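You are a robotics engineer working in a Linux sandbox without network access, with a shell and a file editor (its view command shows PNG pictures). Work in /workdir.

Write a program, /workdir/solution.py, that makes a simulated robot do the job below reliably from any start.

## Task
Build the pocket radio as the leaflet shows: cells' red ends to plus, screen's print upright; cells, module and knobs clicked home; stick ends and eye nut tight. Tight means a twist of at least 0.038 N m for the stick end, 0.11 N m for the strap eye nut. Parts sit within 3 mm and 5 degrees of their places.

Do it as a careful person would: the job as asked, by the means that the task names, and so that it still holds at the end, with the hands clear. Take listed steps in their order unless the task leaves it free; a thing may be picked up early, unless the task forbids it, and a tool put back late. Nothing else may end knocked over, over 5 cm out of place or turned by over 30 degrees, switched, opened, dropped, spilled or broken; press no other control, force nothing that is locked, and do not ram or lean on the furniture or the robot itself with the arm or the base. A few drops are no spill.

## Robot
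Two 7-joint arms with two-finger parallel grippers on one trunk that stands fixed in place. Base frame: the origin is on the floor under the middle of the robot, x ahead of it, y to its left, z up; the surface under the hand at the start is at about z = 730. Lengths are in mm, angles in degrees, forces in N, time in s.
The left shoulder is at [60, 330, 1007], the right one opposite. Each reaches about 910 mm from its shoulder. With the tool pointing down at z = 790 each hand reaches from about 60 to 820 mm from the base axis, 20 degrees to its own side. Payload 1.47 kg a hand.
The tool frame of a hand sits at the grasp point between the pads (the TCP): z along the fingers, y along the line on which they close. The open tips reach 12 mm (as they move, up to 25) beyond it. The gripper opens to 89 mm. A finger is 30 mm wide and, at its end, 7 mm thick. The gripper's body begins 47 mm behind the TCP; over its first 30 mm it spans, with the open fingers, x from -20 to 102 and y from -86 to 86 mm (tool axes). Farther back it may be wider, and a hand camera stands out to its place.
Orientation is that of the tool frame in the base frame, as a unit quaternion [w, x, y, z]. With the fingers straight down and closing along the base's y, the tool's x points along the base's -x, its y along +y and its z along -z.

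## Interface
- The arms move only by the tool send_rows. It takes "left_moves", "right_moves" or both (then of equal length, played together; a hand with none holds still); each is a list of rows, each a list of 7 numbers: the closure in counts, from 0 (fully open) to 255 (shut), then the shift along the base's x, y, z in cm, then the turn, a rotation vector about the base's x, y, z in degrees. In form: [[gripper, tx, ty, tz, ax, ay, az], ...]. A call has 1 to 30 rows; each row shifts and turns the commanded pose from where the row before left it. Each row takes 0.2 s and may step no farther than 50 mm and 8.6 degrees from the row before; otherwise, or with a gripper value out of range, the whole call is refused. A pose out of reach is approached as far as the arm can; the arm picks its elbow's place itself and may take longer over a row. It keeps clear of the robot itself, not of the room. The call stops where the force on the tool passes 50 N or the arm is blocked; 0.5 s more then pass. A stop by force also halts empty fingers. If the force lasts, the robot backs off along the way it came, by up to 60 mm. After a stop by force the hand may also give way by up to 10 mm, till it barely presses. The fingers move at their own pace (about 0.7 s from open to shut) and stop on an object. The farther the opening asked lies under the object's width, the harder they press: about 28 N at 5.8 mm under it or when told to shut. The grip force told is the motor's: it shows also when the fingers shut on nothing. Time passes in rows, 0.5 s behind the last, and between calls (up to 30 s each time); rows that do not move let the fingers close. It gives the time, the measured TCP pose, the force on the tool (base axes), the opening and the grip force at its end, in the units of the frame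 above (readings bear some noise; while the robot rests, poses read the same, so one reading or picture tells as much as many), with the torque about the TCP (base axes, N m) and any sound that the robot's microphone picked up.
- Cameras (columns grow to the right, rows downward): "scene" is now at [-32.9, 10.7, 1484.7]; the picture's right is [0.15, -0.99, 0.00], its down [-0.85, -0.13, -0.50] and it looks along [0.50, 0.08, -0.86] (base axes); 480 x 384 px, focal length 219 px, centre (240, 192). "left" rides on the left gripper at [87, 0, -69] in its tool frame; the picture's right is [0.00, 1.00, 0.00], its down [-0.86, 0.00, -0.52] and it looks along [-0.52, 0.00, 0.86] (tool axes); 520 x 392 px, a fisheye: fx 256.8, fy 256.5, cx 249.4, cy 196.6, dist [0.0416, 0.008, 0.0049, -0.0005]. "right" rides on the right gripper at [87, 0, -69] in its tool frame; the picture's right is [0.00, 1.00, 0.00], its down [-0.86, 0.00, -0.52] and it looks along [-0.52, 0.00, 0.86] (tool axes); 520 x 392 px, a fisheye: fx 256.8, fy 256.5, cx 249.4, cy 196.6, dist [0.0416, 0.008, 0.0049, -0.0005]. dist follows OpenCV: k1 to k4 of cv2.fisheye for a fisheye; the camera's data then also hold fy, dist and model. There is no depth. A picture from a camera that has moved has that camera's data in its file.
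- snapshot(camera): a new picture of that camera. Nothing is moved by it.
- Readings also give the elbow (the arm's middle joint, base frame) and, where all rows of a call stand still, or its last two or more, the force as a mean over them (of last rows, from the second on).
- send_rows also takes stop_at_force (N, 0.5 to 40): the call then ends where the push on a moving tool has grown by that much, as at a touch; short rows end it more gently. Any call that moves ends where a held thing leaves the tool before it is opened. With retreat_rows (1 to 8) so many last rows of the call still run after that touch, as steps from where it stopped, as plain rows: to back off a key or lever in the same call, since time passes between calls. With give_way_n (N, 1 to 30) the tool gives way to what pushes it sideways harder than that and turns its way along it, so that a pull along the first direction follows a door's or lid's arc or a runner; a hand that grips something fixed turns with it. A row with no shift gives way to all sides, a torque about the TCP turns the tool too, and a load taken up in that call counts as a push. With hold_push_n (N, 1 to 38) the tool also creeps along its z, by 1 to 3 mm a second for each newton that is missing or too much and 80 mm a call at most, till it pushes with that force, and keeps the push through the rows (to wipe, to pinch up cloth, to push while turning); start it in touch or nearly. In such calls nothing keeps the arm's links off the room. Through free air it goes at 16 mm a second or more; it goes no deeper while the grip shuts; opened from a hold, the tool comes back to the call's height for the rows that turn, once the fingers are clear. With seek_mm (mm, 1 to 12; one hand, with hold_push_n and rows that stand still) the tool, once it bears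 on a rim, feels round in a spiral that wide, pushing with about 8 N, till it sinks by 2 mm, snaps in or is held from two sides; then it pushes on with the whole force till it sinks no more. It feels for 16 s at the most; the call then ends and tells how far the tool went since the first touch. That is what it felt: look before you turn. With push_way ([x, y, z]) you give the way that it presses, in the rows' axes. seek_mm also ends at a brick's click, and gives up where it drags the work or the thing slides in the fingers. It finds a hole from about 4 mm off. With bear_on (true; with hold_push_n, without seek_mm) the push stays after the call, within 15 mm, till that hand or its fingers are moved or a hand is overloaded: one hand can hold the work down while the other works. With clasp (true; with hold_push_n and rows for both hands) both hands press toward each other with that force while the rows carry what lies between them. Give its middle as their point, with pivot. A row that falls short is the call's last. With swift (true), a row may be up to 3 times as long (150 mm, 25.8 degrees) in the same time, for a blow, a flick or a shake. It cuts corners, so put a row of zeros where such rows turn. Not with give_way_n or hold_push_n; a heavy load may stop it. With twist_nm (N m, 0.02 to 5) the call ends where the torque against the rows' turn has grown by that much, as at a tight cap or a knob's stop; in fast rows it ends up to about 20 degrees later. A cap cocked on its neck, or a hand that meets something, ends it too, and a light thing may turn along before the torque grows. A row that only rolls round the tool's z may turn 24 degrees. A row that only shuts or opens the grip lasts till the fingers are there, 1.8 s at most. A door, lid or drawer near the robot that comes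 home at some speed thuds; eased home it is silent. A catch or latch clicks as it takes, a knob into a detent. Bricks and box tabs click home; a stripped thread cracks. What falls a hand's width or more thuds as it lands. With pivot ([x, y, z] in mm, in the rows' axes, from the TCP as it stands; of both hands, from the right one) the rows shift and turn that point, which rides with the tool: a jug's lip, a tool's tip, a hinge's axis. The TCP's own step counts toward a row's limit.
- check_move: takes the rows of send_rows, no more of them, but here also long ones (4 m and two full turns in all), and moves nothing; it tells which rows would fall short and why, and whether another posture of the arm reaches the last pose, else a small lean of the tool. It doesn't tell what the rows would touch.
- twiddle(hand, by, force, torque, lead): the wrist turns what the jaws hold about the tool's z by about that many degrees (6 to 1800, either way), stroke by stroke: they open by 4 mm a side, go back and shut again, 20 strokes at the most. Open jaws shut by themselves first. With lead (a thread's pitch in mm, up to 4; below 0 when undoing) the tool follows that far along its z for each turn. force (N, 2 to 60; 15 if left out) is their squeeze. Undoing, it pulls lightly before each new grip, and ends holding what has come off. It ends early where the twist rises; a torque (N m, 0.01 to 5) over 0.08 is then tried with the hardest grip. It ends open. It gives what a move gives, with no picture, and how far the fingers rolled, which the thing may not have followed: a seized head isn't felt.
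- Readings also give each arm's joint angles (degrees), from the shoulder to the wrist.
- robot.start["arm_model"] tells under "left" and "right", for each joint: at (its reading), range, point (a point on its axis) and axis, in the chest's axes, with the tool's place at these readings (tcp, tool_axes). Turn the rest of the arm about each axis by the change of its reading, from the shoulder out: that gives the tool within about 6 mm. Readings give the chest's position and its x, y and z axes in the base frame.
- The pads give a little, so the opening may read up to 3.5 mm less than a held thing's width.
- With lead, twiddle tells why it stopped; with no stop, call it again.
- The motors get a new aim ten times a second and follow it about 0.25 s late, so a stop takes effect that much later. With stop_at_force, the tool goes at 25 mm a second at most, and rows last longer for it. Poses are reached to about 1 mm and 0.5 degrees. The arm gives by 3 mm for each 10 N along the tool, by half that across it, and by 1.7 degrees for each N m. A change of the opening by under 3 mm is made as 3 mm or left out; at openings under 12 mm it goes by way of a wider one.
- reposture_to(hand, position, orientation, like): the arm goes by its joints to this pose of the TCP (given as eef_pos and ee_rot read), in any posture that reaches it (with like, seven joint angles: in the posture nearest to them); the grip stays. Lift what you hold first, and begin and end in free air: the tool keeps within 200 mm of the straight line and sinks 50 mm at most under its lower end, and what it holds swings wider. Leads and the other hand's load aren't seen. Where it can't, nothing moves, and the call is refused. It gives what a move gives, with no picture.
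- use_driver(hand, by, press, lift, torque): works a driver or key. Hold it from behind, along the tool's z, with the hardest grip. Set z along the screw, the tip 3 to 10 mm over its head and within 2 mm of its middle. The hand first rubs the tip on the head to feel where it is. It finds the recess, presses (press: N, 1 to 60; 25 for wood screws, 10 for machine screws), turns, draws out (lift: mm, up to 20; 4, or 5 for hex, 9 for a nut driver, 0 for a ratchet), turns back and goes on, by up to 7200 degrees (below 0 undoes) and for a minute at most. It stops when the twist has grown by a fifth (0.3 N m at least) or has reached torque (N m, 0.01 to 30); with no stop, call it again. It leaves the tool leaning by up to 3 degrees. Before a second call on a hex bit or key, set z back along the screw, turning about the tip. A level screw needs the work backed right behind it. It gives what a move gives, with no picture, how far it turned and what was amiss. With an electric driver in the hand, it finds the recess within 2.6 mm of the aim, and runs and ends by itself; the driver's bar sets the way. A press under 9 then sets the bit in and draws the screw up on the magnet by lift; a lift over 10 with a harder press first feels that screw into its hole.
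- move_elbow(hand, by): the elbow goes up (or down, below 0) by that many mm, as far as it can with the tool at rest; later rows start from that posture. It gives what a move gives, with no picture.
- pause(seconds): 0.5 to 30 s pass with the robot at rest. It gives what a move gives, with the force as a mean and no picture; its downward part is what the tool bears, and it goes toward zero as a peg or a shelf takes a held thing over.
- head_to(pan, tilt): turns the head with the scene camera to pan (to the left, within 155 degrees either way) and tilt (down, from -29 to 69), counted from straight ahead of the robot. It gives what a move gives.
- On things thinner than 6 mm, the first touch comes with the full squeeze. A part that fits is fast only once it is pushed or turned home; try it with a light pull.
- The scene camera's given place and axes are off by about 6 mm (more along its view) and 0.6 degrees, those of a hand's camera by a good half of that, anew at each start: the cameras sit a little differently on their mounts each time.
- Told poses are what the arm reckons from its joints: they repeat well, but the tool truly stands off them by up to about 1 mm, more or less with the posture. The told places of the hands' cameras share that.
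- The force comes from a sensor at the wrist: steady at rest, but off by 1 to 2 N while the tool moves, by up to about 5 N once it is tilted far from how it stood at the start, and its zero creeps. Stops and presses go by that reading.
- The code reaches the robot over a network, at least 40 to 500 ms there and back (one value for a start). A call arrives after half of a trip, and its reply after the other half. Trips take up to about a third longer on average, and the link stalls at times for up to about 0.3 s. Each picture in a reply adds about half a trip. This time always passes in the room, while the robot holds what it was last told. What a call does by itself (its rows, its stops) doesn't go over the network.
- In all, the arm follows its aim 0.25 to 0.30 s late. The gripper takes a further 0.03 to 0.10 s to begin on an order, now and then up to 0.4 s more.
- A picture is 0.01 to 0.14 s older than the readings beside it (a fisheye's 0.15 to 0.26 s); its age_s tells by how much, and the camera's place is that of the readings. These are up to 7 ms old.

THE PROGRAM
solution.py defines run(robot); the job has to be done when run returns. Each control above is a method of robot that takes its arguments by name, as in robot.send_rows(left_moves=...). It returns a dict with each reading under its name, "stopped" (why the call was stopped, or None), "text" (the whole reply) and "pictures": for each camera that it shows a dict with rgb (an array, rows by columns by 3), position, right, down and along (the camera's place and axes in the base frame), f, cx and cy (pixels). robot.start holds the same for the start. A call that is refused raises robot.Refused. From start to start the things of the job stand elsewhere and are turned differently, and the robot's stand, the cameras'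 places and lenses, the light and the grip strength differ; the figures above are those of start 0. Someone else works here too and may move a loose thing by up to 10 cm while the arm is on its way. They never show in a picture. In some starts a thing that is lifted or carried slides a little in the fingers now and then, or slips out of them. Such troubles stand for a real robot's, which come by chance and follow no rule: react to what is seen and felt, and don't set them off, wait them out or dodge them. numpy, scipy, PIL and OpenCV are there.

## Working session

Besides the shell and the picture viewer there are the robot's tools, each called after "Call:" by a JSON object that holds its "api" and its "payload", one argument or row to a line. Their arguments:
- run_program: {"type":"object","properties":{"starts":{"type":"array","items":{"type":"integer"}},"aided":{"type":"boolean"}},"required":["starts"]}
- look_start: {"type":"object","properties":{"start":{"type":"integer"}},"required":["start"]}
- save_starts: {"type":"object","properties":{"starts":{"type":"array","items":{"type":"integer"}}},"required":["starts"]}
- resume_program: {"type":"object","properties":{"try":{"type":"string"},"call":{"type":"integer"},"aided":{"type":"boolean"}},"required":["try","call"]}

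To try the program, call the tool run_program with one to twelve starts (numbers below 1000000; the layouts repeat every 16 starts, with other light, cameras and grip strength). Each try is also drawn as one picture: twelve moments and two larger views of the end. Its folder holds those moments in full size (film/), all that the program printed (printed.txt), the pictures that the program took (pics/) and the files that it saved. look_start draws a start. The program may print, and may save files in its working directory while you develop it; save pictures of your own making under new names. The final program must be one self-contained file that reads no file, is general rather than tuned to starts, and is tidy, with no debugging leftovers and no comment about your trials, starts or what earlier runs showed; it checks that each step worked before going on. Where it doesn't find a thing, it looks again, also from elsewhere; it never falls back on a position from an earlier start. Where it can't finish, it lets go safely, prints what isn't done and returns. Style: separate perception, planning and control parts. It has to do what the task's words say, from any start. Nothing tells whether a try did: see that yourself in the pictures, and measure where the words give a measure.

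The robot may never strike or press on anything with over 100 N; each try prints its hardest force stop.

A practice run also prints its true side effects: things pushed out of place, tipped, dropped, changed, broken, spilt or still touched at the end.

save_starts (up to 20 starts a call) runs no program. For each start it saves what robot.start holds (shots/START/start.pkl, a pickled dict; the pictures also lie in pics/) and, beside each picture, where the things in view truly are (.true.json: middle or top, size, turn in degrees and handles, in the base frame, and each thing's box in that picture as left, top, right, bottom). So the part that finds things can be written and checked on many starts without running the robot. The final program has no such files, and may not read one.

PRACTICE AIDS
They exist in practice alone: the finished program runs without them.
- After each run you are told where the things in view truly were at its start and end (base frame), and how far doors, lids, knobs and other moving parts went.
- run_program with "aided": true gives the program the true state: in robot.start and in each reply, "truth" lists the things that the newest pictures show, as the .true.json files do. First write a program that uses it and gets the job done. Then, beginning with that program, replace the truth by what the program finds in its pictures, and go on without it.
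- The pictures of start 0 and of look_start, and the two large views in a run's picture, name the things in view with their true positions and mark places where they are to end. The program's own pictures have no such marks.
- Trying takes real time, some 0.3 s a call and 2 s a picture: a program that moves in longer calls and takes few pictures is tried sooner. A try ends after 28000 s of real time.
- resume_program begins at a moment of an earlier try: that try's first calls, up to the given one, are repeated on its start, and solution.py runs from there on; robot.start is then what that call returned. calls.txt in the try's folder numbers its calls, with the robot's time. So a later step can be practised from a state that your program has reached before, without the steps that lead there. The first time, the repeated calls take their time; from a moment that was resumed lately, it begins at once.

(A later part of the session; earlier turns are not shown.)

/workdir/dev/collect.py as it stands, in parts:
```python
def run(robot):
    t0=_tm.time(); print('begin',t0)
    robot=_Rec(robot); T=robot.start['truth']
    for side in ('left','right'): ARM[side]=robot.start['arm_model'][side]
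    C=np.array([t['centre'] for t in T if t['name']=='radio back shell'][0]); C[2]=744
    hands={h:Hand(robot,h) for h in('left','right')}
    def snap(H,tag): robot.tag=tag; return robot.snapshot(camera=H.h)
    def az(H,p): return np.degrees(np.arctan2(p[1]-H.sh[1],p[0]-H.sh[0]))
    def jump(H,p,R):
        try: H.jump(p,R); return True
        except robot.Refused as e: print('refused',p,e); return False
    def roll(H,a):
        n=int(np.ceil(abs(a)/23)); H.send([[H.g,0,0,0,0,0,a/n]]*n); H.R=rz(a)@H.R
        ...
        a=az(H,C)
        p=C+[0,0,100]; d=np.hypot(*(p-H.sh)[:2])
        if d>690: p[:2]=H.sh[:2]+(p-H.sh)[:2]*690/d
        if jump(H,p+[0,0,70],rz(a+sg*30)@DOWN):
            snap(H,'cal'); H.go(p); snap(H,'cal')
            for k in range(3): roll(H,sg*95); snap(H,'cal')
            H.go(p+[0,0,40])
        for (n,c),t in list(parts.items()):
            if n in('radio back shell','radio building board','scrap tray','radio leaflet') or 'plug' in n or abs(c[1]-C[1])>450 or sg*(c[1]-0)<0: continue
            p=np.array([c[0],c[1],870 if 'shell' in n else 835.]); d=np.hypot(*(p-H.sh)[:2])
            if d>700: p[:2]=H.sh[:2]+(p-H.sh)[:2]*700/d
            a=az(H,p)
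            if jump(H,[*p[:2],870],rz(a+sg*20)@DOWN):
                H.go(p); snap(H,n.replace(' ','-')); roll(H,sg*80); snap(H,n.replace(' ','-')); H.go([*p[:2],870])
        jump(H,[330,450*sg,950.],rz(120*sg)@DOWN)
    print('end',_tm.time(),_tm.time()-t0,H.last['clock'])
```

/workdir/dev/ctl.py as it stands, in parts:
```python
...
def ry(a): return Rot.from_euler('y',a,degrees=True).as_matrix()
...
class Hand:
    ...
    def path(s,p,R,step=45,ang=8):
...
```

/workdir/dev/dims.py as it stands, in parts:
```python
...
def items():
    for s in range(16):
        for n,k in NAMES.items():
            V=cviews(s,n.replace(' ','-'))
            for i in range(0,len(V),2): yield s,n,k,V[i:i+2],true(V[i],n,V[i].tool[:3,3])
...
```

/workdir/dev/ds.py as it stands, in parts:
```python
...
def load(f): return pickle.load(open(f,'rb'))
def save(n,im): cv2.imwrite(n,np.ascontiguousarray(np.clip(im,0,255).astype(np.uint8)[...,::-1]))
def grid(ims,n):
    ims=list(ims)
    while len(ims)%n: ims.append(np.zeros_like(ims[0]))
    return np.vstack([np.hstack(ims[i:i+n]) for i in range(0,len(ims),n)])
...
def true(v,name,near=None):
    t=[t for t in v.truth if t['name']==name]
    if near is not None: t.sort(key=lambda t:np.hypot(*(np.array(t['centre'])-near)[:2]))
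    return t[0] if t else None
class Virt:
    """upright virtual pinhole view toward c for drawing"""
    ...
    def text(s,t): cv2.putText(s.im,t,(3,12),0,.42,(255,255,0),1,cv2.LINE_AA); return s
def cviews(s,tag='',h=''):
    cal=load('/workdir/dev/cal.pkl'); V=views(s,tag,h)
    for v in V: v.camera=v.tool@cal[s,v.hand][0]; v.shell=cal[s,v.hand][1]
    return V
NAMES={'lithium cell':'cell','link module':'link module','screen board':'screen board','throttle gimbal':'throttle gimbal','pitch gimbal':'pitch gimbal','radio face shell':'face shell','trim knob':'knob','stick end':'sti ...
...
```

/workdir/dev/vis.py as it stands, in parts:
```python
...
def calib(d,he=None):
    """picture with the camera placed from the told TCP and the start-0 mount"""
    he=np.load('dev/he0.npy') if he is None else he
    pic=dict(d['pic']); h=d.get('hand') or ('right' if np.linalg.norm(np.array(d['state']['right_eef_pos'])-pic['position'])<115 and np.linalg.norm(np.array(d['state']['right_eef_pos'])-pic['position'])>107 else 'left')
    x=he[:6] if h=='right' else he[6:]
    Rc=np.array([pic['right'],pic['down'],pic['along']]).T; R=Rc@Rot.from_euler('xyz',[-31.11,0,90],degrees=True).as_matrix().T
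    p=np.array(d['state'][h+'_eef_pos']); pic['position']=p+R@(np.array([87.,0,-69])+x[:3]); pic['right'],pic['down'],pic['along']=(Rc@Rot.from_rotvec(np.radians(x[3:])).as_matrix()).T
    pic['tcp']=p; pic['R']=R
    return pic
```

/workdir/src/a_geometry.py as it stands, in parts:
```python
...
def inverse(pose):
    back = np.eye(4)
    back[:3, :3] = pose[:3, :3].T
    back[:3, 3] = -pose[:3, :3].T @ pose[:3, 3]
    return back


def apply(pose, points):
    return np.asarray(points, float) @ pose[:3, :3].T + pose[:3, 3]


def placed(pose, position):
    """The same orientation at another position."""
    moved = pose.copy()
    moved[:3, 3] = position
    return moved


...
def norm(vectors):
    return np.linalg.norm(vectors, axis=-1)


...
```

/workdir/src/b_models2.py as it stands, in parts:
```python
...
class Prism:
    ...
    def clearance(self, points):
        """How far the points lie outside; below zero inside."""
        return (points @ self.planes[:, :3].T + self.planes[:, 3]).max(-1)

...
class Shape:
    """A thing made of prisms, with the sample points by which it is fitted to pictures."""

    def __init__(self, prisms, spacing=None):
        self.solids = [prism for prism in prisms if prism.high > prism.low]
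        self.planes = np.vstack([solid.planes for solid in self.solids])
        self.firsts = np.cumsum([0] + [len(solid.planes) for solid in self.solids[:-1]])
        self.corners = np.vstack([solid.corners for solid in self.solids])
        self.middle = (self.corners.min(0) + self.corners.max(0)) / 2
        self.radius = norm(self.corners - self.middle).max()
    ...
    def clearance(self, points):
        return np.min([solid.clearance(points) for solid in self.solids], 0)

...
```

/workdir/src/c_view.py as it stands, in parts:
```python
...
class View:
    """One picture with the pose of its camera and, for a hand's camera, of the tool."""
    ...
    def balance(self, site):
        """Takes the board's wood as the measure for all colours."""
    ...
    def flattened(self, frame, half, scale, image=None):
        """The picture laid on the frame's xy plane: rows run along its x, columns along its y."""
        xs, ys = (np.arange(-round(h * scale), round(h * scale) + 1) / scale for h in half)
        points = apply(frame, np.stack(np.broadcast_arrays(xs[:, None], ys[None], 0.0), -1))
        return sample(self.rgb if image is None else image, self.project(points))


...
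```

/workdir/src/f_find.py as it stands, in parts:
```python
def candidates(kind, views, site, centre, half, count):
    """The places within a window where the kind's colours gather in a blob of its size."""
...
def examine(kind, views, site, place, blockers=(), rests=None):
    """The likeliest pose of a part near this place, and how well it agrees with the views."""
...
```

View /workdir/start0/pics/000_scene.png

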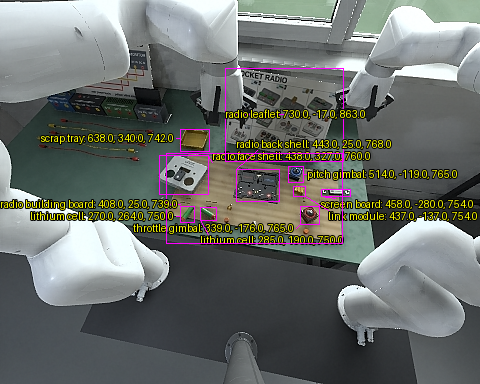

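View /workdir/pics/a.png

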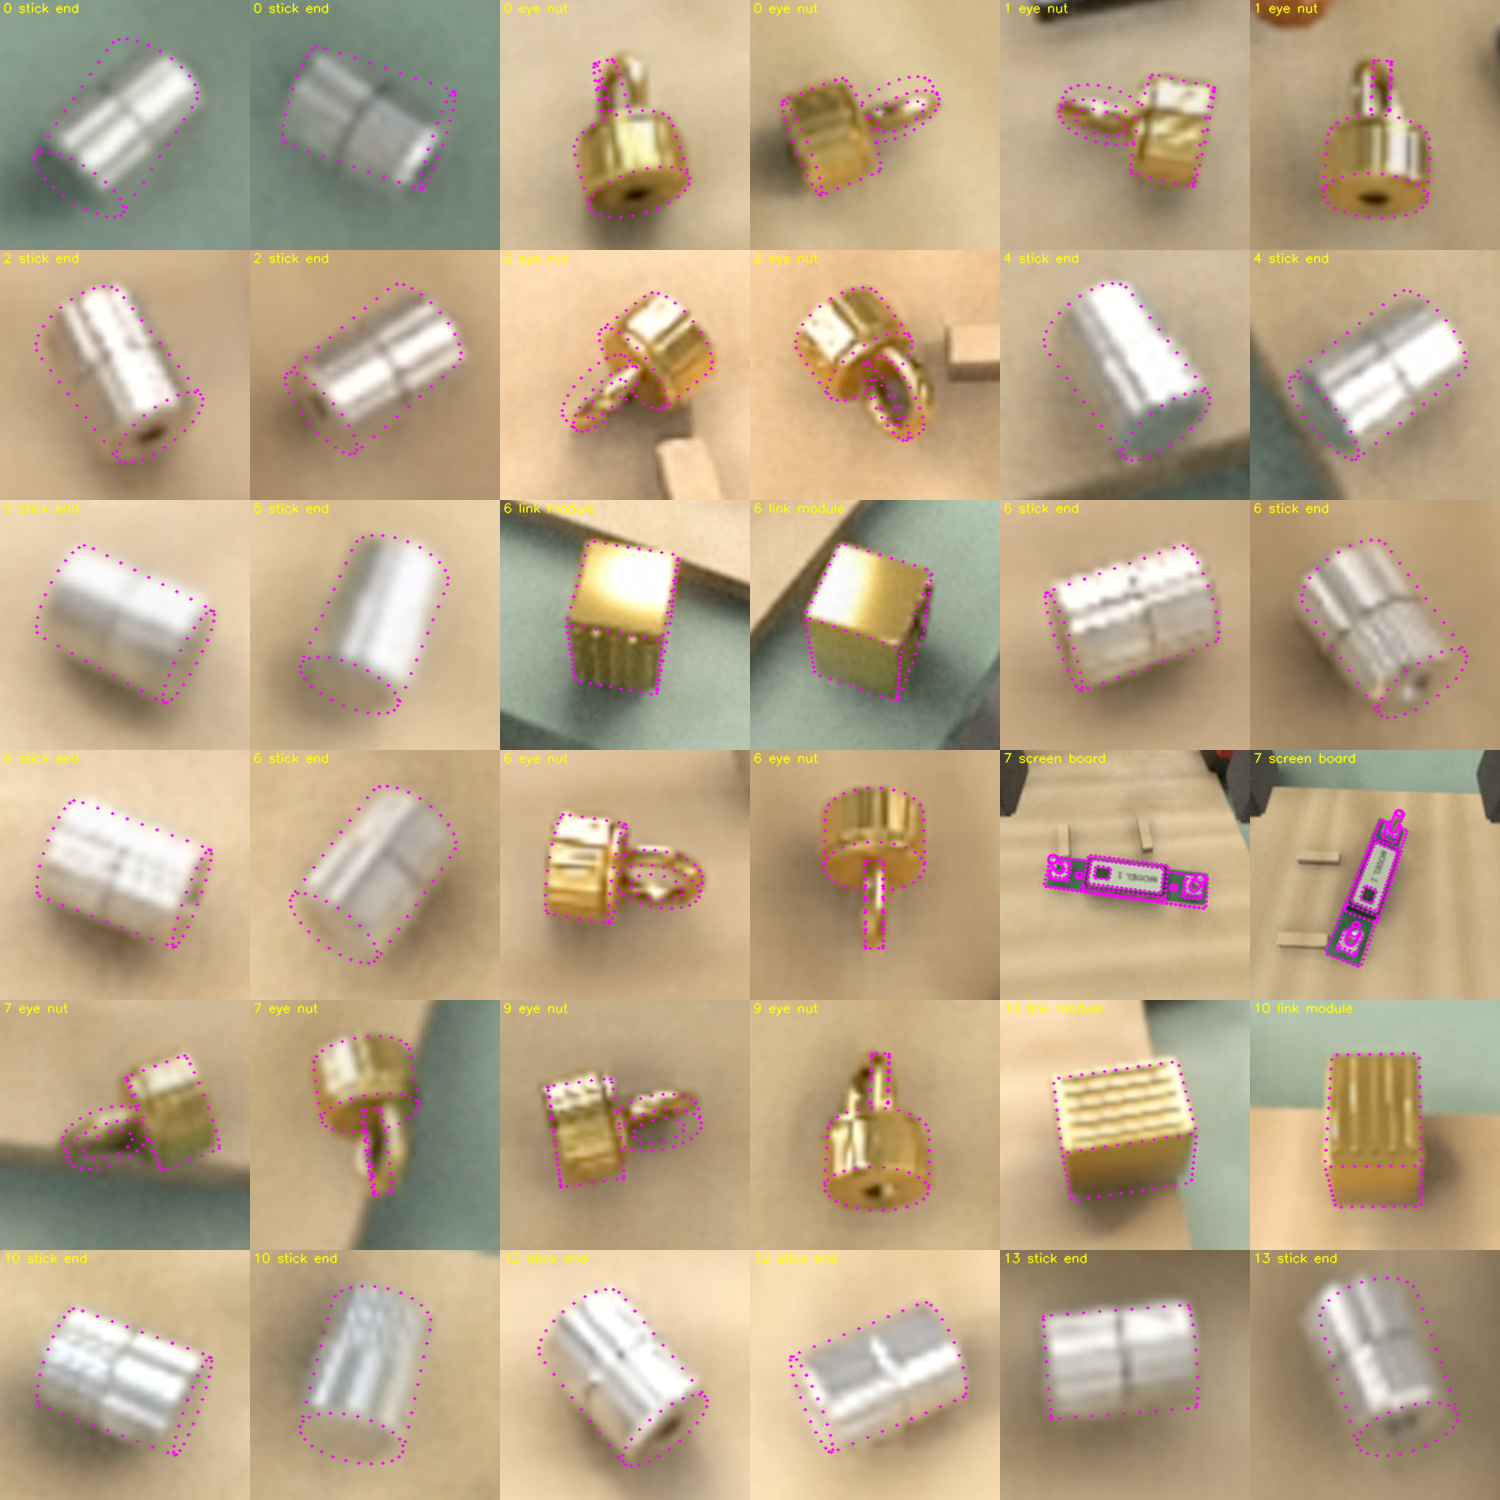

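```bash
cd /workdir && cut -c1-260 runs/009_start0/printed.txt | head -70; ls runs/009_start0; grep -n "reposture" runs/009_start0/calls.txt | tail -22 | cut -c1-260
```

```text
   fine 3 [ 0.3 -0.   0.7]
352 l gripped [336.6, 111.4, 769.8] e [0.5, -0.3, 0.6] F [-0.1, 0.6, 0.0] T [-0.08, 0.0, 0.03] w 16.0 27.9 
hole in tool [-1.55858195e+01  6.63426464e-15  2.45675092e+01]
   refused 0 it found no way there; nothing moved
   fine 3 [-0.6 -0.9 -0.1]
367 l down 2.0 [431.4, 176.5, 766.7] e [0.0, 0.0, 0.0] F [-0.1, -0.3, 0.8] T [0.07, -0.06, 0.02] w 16.0 27.9 {'stopped': "stopped in row 8 (left hand): TOUCH"}
   TRUE ['strap eye nut', [418.0, 163.0, 754.0], 68.0, 7, [741.0, 768.0]]
   TRUE ['strap eye nut', [419.0, 164.0, 753.0], 69.0, 0, [741.0, 765.0]]
   fine 3 [-0.2  0.3 -0.5]
383 l gripped [419.0, 164.0, 768.3] e [0.0, 0.0, -0.6] F [-0.3, 0.2, 0.4] T [-0.02, -0.03, 0.01] w 16.8 28.3 
   fine 3 [-0.1 -0.7 -0.2]
   TRUE ['strap eye nut', [454.0, 25.0, 815.0], 86.0, 1, [803.0, 828.0]]
394 l touch 7.9 [454.6, 24.5, 822.8] e [0.0, 0.0, 0.0] F [-0.1, 0.3, 0.6] T [-0.05, -0.02, 0.02] w 16.0 28.1 {'stopped': "stopped in row 6 (left hand): TOUCH"}
   TRUE ['strap eye nut', [455.0, 25.0, 808.0], 86.0, 1, [795.0, 820.0]]
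412 l twiddle {'by': 720, 'force': 15, 'lead': 0.8, 'torque': 0.15} [453.4, 26.4, 827.5] e [0.0, 0.0, 0.0] F [-0.2, 0.2, 0.7] T [-0.02, -0.01, 0.02] w 0.0 21.7 {'stopped': 'the grip shut on nothing', 'fingers rolled': 60.0, 'strokes': 1}
['stops so far: 1, the hardest at 52 N', 'fingers rolled: 60.0', 'strokes: 1', 'stopped: the grip shut on nothing']
   TRUE ['strap eye nut', [444.0, 38.0, 795.0], 15.0, 89, [784.0, 806.0]]
414 l twiddle {'by': 1800, 'force': 15, 'lead': 0.8, 'torque': 0.15} [453.4, 26.4, 827.5] e [0.0, 0.0, 0.0] F [-0.2, 0.5, 0.6] T [-0.06, -0.02, 0.02] w 0.0 21.5 {'stopped': 'the jaws are shut, and hold nothing'}
['stops so far: 1, the hardest at 52 N', 'fingers rolled: 0.0', 'strokes: 0', 'stopped: the jaws are shut, and hold nothing']
   fine 3 [-0.4  0.4  0.1]
   fine 3 [ 0.   0.9 -0.1]
435 l gripped [271.0, 117.8, 768.9] e [0.0, 0.8, 0.1] F [-0.1, 0.4, 0.8] T [-0.06, 0.0, 0.02] w 16.0 27.8 
   TRUE ['trim knob', [431.0, 71.0, 799.0], 38.0, 1, [793.0, 806.0]]
442 l touch 10.0 [431.6, 71.1, 816.8] e [0.0, 0.0, 0.0] F [0.0, 0.0, 0.7] T [-0.01, 0.01, 0.01] w 16.0 27.7 {'stopped': "stopped in row 4 (left hand): TOUCH"}
   TRUE ['trim knob', [431.0, 71.0, 795.0], 38.0, 1, [789.0, 802.0]]
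445 l push6 [432.3, 71.1, 816.8] e [0.0, 0.0, 0.0] F [-0.7, 0.8, 5.4] T [-0.03, -0.07, 0.02] w 16.0 28.2 
  dz 10.0
447 l push12 [432.9, 70.3, 816.6] e [0.0, 0.0, 0.0] F [-1.5, 1.4, 12.2] T [-0.01, -0.1, 0.04] w 16.0 27.6 
  dz 9.8
449 l push20 [434.3, 69.5, 816.7] e [0.0, 0.0, 0.0] F [-3.2, 2.0, 18.9] T [0.04, -0.22, 0.03] w 16.0 28.8 
  dz 9.9
   TRUE ['trim knob', [435.0, 57.0, 783.0], 17.0, 90, [774.0, 793.0]]
   fine 3 [ 0.8 -1.1  1. ]
   fine 2 [ 0.4 -0.2  0.2]
470 l gripped [285.5, 19.3, 769.4] e [0.9, -1.1, 0.2] F [0.3, -0.8, 3.0] T [-0.06, -0.05, 0.04] w 12.4 28.3 
hole in tool [-1.50681814e+01  1.00000138e-15  2.64993609e+01]
   refused 0 it found no way there; nothing moved
   refused 30 it found no way there; nothing moved
   refused 70 it found no way there; nothing moved
   by rows [7.0, 36.1, -10.9, 103.5, 43.8, 102.6, -156.6]
   fine 3 [ 0.8 -0.2 -0.1]
487 l down 1.5 [433.8, 178.5, 766.4] e [0.0, 0.0, 0.0] F [0.0, -0.1, 1.6] T [0.09, -0.08, 0.04] w 12.4 27.6 {'stopped': "stopped in row 8 (left hand): TOUCH"}
   TRUE ['stick end', [420.0, 165.0, 750.0], 33.0, 7, [741.0, 760.0]]
   TRUE ['stick end', [420.0, 166.0, 750.0], 36.0, 0, [741.0, 759.0]]
   fine 2 [-0.5  0.3 -0.4]
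   fine 3 [-0.1 -0.1  1. ]
506 l gripped [419.9, 165.9, 772.3] e [-0.1, -0.1, 1.0] F [0.1, 0.4, 0.5] T [-0.06, 0.02, 0.02] w 12.4 27.9 
   TRUE ['stick end', [473.0, -18.0, 809.0], 36.0, 0, [800.0, 818.0]]
516 l touch 5.7 [472.7, -18.8, 819.0] e [0.0, 0.0, 0.0] F [-0.2, 0.4, 1.1] T [-0.06, -0.04, 0.03] w 12.4 27.3 {'stopped': "stopped in row 8 (left hand): TOUCH"}
   TRUE ['stick end', [473.0, -19.0, 797.0], 36.0, 0, [788.0, 806.0]]
563 l twiddle {'by': 720, 'force': 15, 'lead': 0.7, 'torque': 0.055} [471.3, -18.0, 818.7] e [0.0, 0.0, 0.0] F [0.0, 0.3, 0.4] T [-0.03, 0.01, 0.02] w 19.1 0.0 {'fingers rolled': 720.0, 'strokes': 6}
['stops so far: 1, the hardest at 52 N', 'fingers rolled: 720.0', 'strokes: 6']
   TRUE ['stick end', [472.0, -18.0, 795.0], 36.0, 0, [786.0, 804.0]]
619 l twiddle {'by': 1800, 'force': 15, 'lead': 0.7, 'torque': 0.055} [471.0, -19.6, 818.8] e [0.0, 0.0, 0.0] F [0.3, 0.4, 0.7] T [-0.05, 0.05, 0.01] w 19.1 0.1 {'stopped': 'the twist at the wrist rose to the torque asked for', 'fingers rolled': 701.0, 'stroke
['stops so far: 1, the hardest at 52 N', 'fingers rolled: 701.0', 'strokes: 7', 'stopped: the twist at the wrist rose to the torque asked for']
   TRUE ['stick end', [471.0, -19.0, 794.0], 43.0, 0, [785.0, 803.0]]
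calls.txt
film
film.png
pics
printed.txt
snap_01_left_strap eye nutabove.pkl
snap_02_left_strap eye nutheld.pkl
snap_03_left_strap eye nutdown.pkl
snap_04_left_strap eye nutstood.pkl
snap_05_left_strap eye nutup.pkl
snap_06_left_strap eye nutover.pkl
snap_07_left_strap eye nuttouch.pkl
snap_08_left_tw.pkl
snap_09_left_strap eye nutdone.pkl
snap_10_left_trim knobup.pkl
snap_11_left_trim knobover.pkl
snap_12_left_trim knobtouch.pkl
snap_13_left_trim knobdone.pkl
snap_14_left_stick endabove.pkl
snap_15_left_stick endheld.pkl
snap_16_left_stick enddown.pkl
snap_17_left_stick endstood.pkl
snap_18_left_stick endup.pkl
snap_19_left_stick endover.pkl
snap_20_left_stick endtouch.pkl
snap_21_left_tw.pkl
snap_22_left_stick enddone.pkl
solution.py
89:89 134.7 s reposture_to
95:95 142.7 s reposture_to
109:109 162.1 s reposture_to
124:124 193.6 s reposture_to
131:131 206.3 s reposture_to
141:141 224.4 s reposture_to
151:151 238.1 s reposture_to
165:165 258.2 s reposture_to
172:172 268.5 s reposture_to
183:183 284.5 s reposture_to
188:188 290.0 s reposture_to
194:194 298.4 s reposture_to
208:208 319.0 s reposture_to
223:223 342.0 s reposture_to
235:235 358.6 s reposture_to
247:247 372.9 s reposture_to
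258:258 385.9 s reposture_to
274:274 420.6 s reposture_to
288:288 438.1 s reposture_to
301:301 457.2 s reposture_to
327:327 492.8 s reposture_to
340:340 510.0 s reposture_to
```

```bash
cd /workdir && cat > /tmp/t.py <<'E'
import sys; sys.path.insert(0,'/workdir/dev')
from ds import *
import json
ims=[]
for s in range(16):
    st=load(f'shots/{s}/start.pkl'); T=json.load(open(glob.glob(f'shots/{s}/pics/*scene.true.json')[0]))
    T=T if isinstance(T,list) else T.get('things',T)
    c=[t for t in T if t['name']=='radio back shell']
    cal=load('dev/cal.pkl'); site=cal[s,'left'][1]
    print(s,site[:2,3],st['left_eef_pos'],st['right_eef_pos'],st['head pan, tilt'],[ (t['name'][:12],np.round(np.array(t['centre'])-site[:3,3]).tolist(),t.get('size')) for t in T if t['name'] in('radio leaflet',)])
    v=View(st['pictures']['scene'])
    if s%2==0:
        im=v.flattened(placed(site,[*site[:2,3],730]),(400,700),.5)[::-1,::-1].copy()
        for x in range(-400,401,100): cv2.line(im,(0,200-x//2),(12,200-x//2),(255,255,0)); cv2.putText(im,str(x),(14,204-x//2),0,.35,(255,255,0))
        ims.append(im)
save('pics/a.png',grid(ims,2))
print(st.keys())
E
python3 /tmp/t.py
```

```text
0 [442.99  25.21] [441.0, 139.6, 1057.1] [614.6, -257.7, 989.6] [8.8, 59.8] [('radio leafle', [287.0, -42.0, 122.0], [420.0, 193.0, 265.0])]
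1 [492.88  24.76] [427.6, 176.5, 1021.7] [449.9, -110.2, 1005.8] [8.0, 56.9] [('radio leafle', [271.0, -85.0, 122.0], [420.0, 193.0, 265.0])]
2 [443.48 -24.62] [441.0, 141.4, 1014.9] [574.8, -326.9, 990.7] [1.7, 59.1] [('radio leafle', [266.0, -92.0, 122.0], [420.0, 193.0, 265.0])]
3 [492.81 -24.69] [451.5, 101.1, 1041.0] [438.2, -293.2, 1046.4] [3.9, 54.4] [('radio leafle', [282.0, -77.0, 122.0], [420.0, 193.0, 265.0])]
4 [542.74  25.08] [413.3, 207.6, 1059.8] [434.6, -157.3, 994.6] [2.8, 48.2] []
5 [492.79  25.62] [475.8, 253.0, 995.4] [453.0, -94.8, 1048.8] [7.4, 56.7] [('radio leafle', [272.0, -46.0, 122.0], [420.0, 193.0, 265.0])]
6 [492.57 -25.57] [431.2, 167.0, 1071.7] [435.7, -156.3, 1054.6] [-3.3, 56.9] [('radio leafle', [277.0, -30.0, 122.0], [420.0, 193.0, 265.0])]
7 [543.24 -24.57] [396.3, 239.1, 1065.5] [428.2, -175.1, 1022.3] [-4.3, 55.6] [('radio leafle', [258.0, -80.0, 122.0], [420.0, 193.0, 265.0])]
8 [593.07  23.95] [439.5, 145.2, 1016.9] [429.7, -173.9, 1055.4] [0.4, 53.0] []
9 [642.19 -25.54] [427.2, 177.0, 1018.7] [364.2, -143.3, 1079.0] [5.6, 40.8] []
10 [542.7   76.51] [423.6, 185.9, 1014.4] [433.5, -161.8, 1047.5] [4.7, 55.7] []
11 [492.64 -24.46] [471.4, 234.8, 995.0] [420.7, -192.4, 1032.9] [4.7, 57.3] []
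12 [543.62  25.26] [472.4, 248.7, 1012.2] [479.9, -259.9, 987.2] [-5.7, 54.0] []
13 [644.05 -23.57] [413.5, 208.0, 1028.8] [440.4, -142.3, 1062.6] [-0.6, 51.7] []
14 [643.02 -25.53] [485.1, 223.5, 986.8] [417.4, -199.2, 1022.8] [5.0, 50.3] []
15 [ 543.39 -124.5 ] [462.4, 23.1, 1038.0] [446.1, -369.3, 986.9] [-9.4, 54.0] [('radio leafle', [268.0, -41.0, 122.0], [420.0, 193.0, 265.0])]
dict_keys(['stopped', 'text', 'clock', 'left_eef_pos', 'left_ee_rot', 'left_wrist_force', 'left_wrist_torque', 'left_grip_width', 'left_gripper_force', 'left_joint angles', 'left_elbow', 'right_eef_pos', 'right_ee_rot', 'right_wrist_force', 'right_wrist_torque', 'right_grip_width', 'right_gripper_force', 'right_joint angles', 'right_elbow', 'chest position', 'chest axes', 'head pan, tilt', 'pictures', 'arm_model'])
```

View /workdir/pics/a.png

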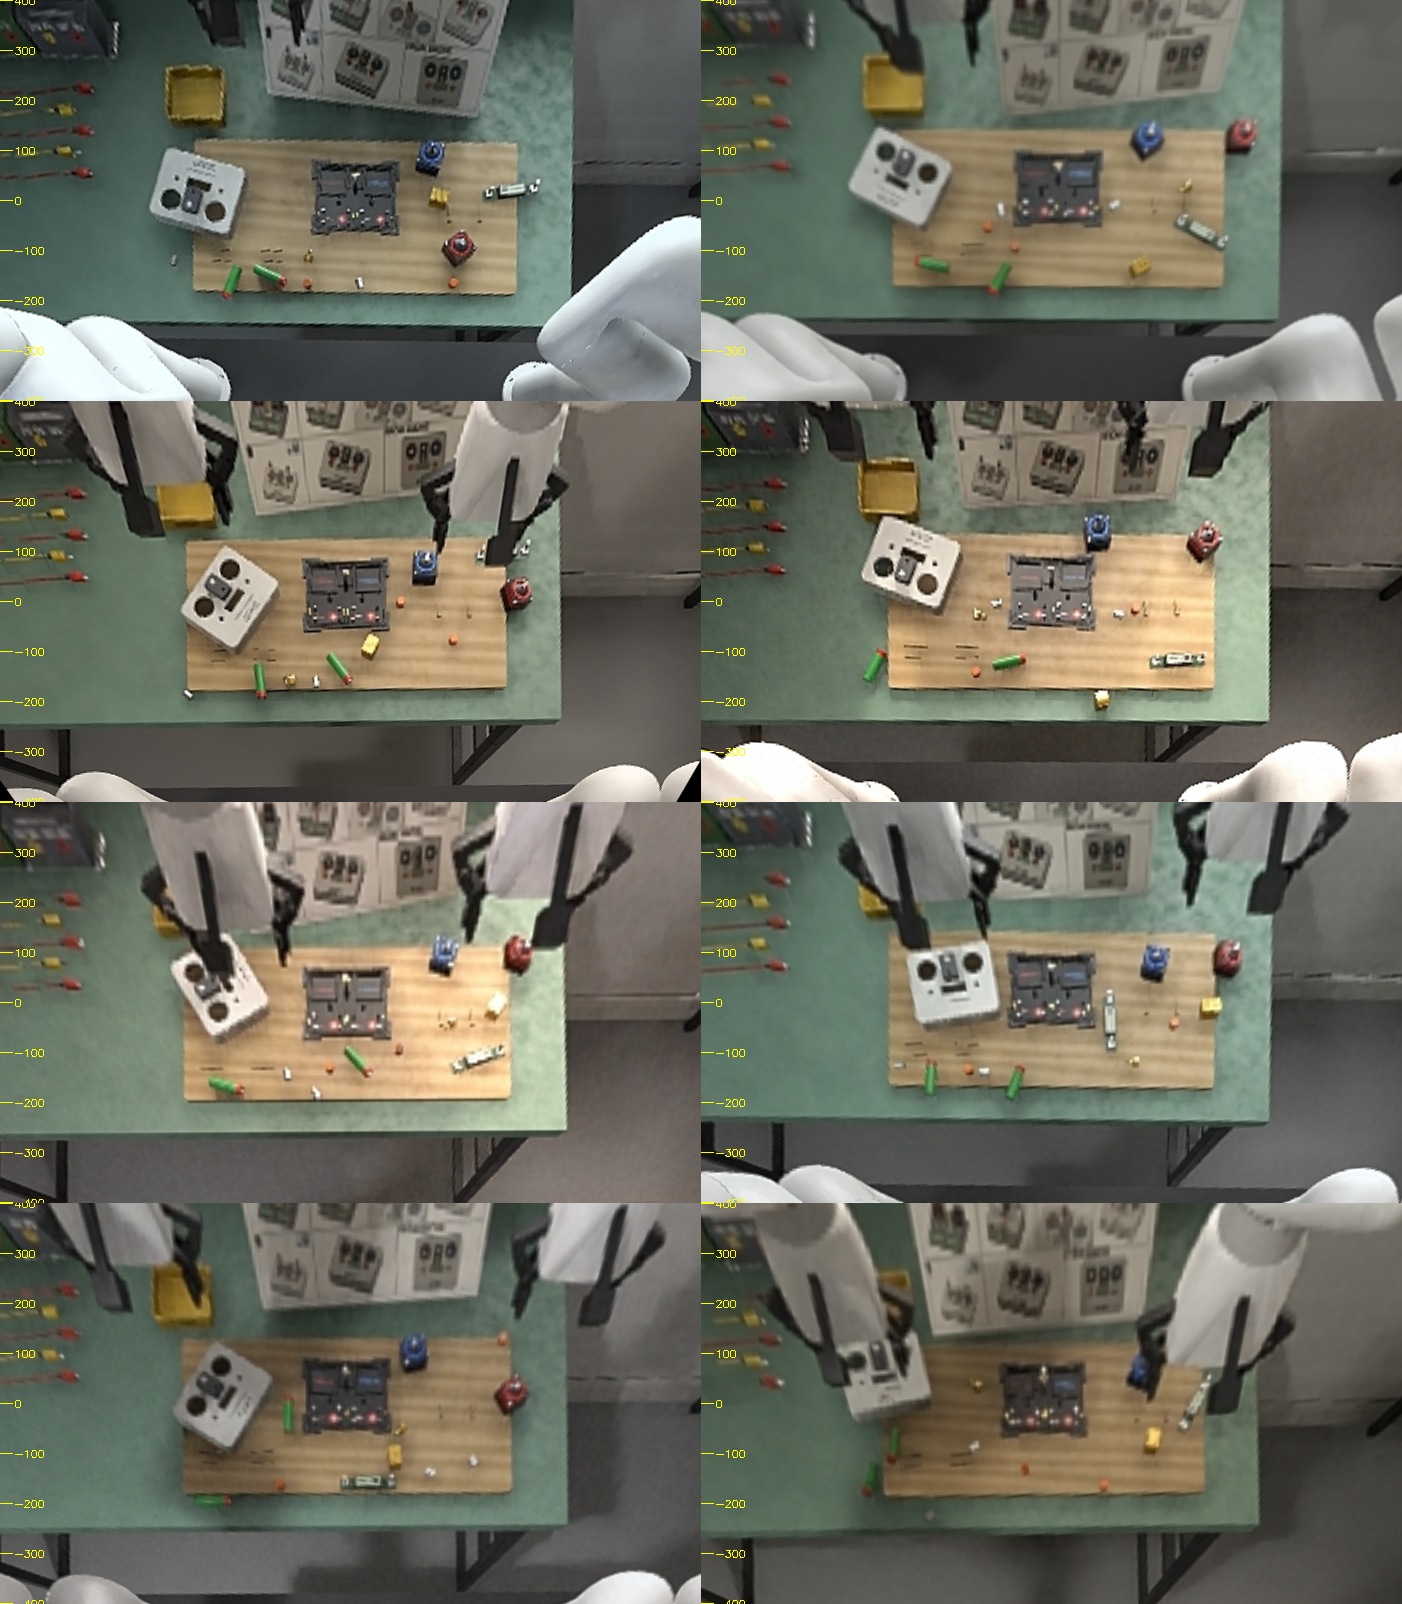

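View /workdir/runs/009_start0/film.png

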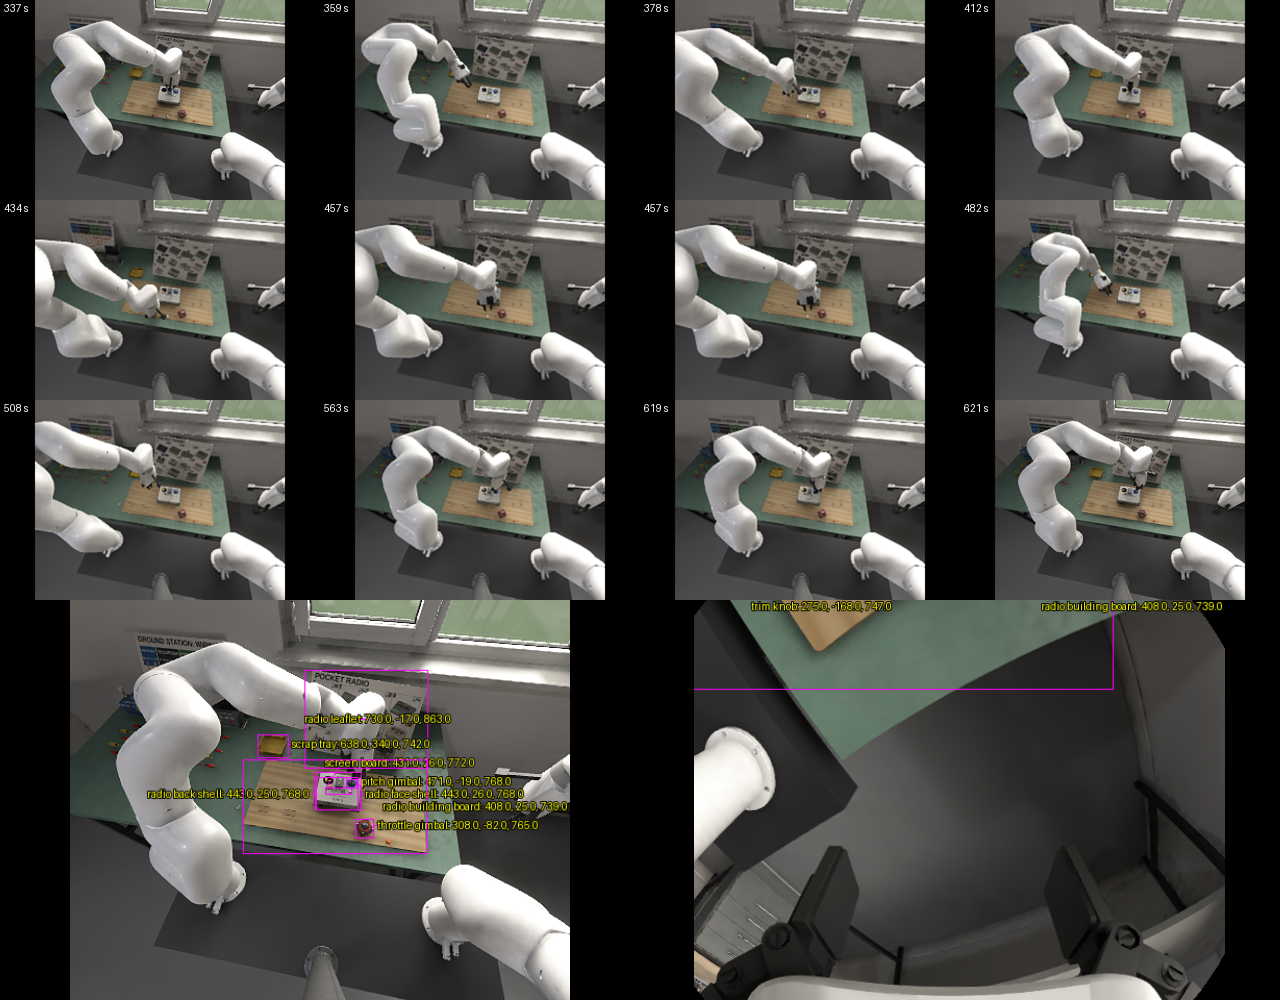

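```bash
cd /workdir
cat > dev/test_survey.py <<'E'
import sys; sys.path.insert(0,'/workdir/dev')
from ds import *
import time
INV={v:k for k,v in NAMES.items()}
res={}; bad=[]
for s in range(int(sys.argv[1]),16,2):
    V=cviews(s,'survey'); site=V[0].shell; t0=time.time()
    for v in V: v.balance(site)
    T={(t['name'],tuple(t['centre'])):t for v in V for t in v.truth}
    found=[(BACK_SHELL,site),(JIG,site)]
    for k,K in KINDS.items():
        tr=[np.array(c) for (n,c) in T if n==INV[k]]
        cs=candidates(K,V,site,apply(site,(-50,20,0)),(200,450),12)
        cs=[c for c in cs if all(sh.clearance(apply(inverse(p),np.array([[*c[:2],z] for z in (735,745,755,765)]))).min()>4 for sh,p in found)][:len(tr)+3]
        fits=[(*examine(K,V,site,c,found),i) for i,c in enumerate(cs)]
        fits.sort(key=lambda f:-f[1]); out=[]
        for j,(p,sc,i) in enumerate(fits):
            m=apply(p,K.shape.middle); e=min(norm(m-c) for c in tr)
            res.setdefault(k,[]).append((e<10,sc,e,i))
            if (e<10)!=(j<len(tr)): print(s,k,'rank',j,'cand',i,'sc %.2f'%sc,'e %.0f'%e,(m-site[:3,3]).round()); bad+=[Virt(min(V,key=lambda v:norm(v.camera[:3,3]-m)),m,80,160).text(f'{s} {k} {sc:.2f} {e:.0f}').im]
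        if len(fits)<len(tr): print(s,k,'too few')
        found+=[(K.shape,f[0]) for f in fits[:len(tr)]]
    print(s,'t %.0f'%(time.time()-t0))
for k,r in res.items():
    r=np.array(r); a=r[r[:,0]>0]; b=r[r[:,0]==0]
    print(k,len(a),'true score',np.percentile(a[:,1],[0,50]),'err max %.1f'%a[:,2].max(),'cand rank max',a[:,3].max(),'false',len(b),np.sort(b[:,1])[-3:])
if bad: save(f'/workdir/pics/s{sys.argv[1]}.png',grid(bad[:32],8))
E
export OMP_NUM_THREADS=1 OPENBLAS_NUM_THREADS=1; python3 dev/test_survey.py 0 > /tmp/a.txt 2>&1 & python3 dev/test_survey.py 1 > /tmp/b.txt 2>&1; wait; cat /tmp/a.txt /tmp/b.txt
```

```text
0 stick end rank 1 cand 1 sc 0.63 e 78 [-247.   -2.   -5.]
0 stick end rank 4 cand 2 sc 0.54 e 3 [-124.  357.   -5.]
0 t 25
2 eye nut rank 0 cand 2 sc 0.63 e 617 [153. 357.  -3.]
2 eye nut rank 2 cand 0 sc 0.55 e 9 [   1. -246.   12.]
2 stick end rank 1 cand 2 sc 0.69 e 329 [-249.  368.   -5.]
2 stick end rank 4 cand 1 sc 0.62 e 3 [-46. 112.   6.]
2 t 25
4 t 20
6 t 24
8 eye nut rank 0 cand 2 sc 0.65 e 589 [152. 356.  -3.]
8 eye nut rank 2 cand 0 sc 0.59 e 8 [ -43. -203.   12.]
8 t 26
10 eye nut rank 0 cand 1 sc 0.64 e 520 [149. 274.  -3.]
10 eye nut rank 3 cand 3 sc 0.60 e 1 [-141. -158.    8.]
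10 t 28
12 eye nut rank 0 cand 3 sc 0.71 e 125 [  51. -117.   12.]
12 eye nut rank 2 cand 0 sc 0.67 e 1 [ -72. -102.    8.]
12 t 28
14 knob rank 0 cand 0 sc 0.63 e 186 [ 22. 130.   8.]
14 knob rank 2 cand 2 sc 0.51 e 1 [-176. -115.    6.]
14 eye nut rank 0 cand 2 sc 0.76 e 336 [  24. -199.   12.]
14 stick end rank 1 cand 1 sc 0.61 e 290 [-179. -140.    6.]
14 stick end rank 2 cand 3 sc 0.59 e 1 [-223.  233.   -5.]
14 t 32
face shell 8 true score [0.89 0.94] err max 1.6 cand rank max 0.0 false 3 [0.24 0.31 0.33]
pitch gimbal 8 true score [0.81 0.86] err max 2.0 cand rank max 0.0 false 23 [0.7  0.71 0.71]
throttle gimbal 8 true score [0.69 0.78] err max 4.8 cand rank max 0.0 false 22 [0.52 0.53 0.56]
cell 16 true score [0.87 0.89] err max 3.6 cand rank max 1.0 false 12 [0.45 0.46 0.47]
screen board 8 true score [0.66 0.81] err max 2.0 cand rank max 1.0 false 12 [0.44 0.44 0.47]
link module 8 true score [0.8  0.83] err max 2.3 cand rank max 0.0 false 24 [0.57 0.61 0.62]
knob 16 true score [0.51 0.92] err max 1.4 cand rank max 2.0 false 10 [0.63 0.63 0.65]
eye nut 7 true score [0.55 0.66] err max 8.7 cand rank max 3.0 false 20 [0.67 0.71 0.76]
stick end 16 true score [0.54 0.7 ] err max 6.4 cand rank max 3.0 false 16 [0.69 0.69 0.69]
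1 t 25
3 t 27
5 eye nut rank 0 cand 1 sc 0.61 e 364 [159. 365.   1.]
5 t 24
7 eye nut rank 0 cand 2 sc 0.70 e 630 [153. 362.  -3.]
7 eye nut rank 2 cand 0 sc 0.62 e 1 [-183. -171.    7.]
7 t 30
9 eye nut rank 0 cand 2 sc 0.72 e 546 [157. 353.  -3.]
9 eye nut rank 2 cand 0 sc 0.58 e 1 [-100. -130.    8.]
9 stick end rank 0 cand 2 sc 0.88 e 215 [  93. -313.    6.]
9 stick end rank 2 cand 1 sc 0.59 e 2 [-167.   96.    6.]
9 t 23
11 t 29
13 screen board too few
13 eye nut rank 0 cand 2 sc 0.69 e 662 [152. 357.  -3.]
13 eye nut rank 3 cand 0 sc 0.59 e 0 [-102. -253.    8.]
13 t 18
15 eye nut rank 0 cand 2 sc 0.70 e 414 [153. 362.   1.]
15 eye nut rank 1 cand 1 sc 0.68 e 1 [-111.   44.    8.]
15 t 26
face shell 8 true score [0.87 0.93] err max 2.9 cand rank max 0.0 false 0 []
pitch gimbal 8 true score [0.78 0.85] err max 2.3 cand rank max 0.0 false 19 [0.7  0.72 0.73]
throttle gimbal 8 true score [0.73 0.8 ] err max 2.9 cand rank max 0.0 false 20 [0.52 0.54 0.58]
cell 16 true score [0.76 0.89] err max 4.8 cand rank max 1.0 false 14 [0.45 0.45 0.45]
screen board 7 true score [0.66 0.79] err max 3.2 cand rank max 2.0 false 14 [0.45 0.45 0.62]
link module 8 true score [0.74 0.82] err max 2.7 cand rank max 0.0 false 24 [0.59 0.6  0.63]
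knob 16 true score [0.71 0.91] err max 2.2 cand rank max 1.0 false 10 [0.58 0.63 0.79]
eye nut 7 true score [0.58 0.66] err max 4.9 cand rank max 1.0 false 24 [0.7  0.7  0.72]
stick end 16 true score [0.59 0.69] err max 3.9 cand rank max 1.0 false 9 [0.53 0.55 0.88]
```

```bash
cd /workdir && python3 -c "
import cv2,numpy as np
a=cv2.imread('pics/s0.png');b=cv2.imread('pics/s1.png');cv2.imwrite('pics/a.png',np.vstack([a,b]))"
```

```text
(no output)
```

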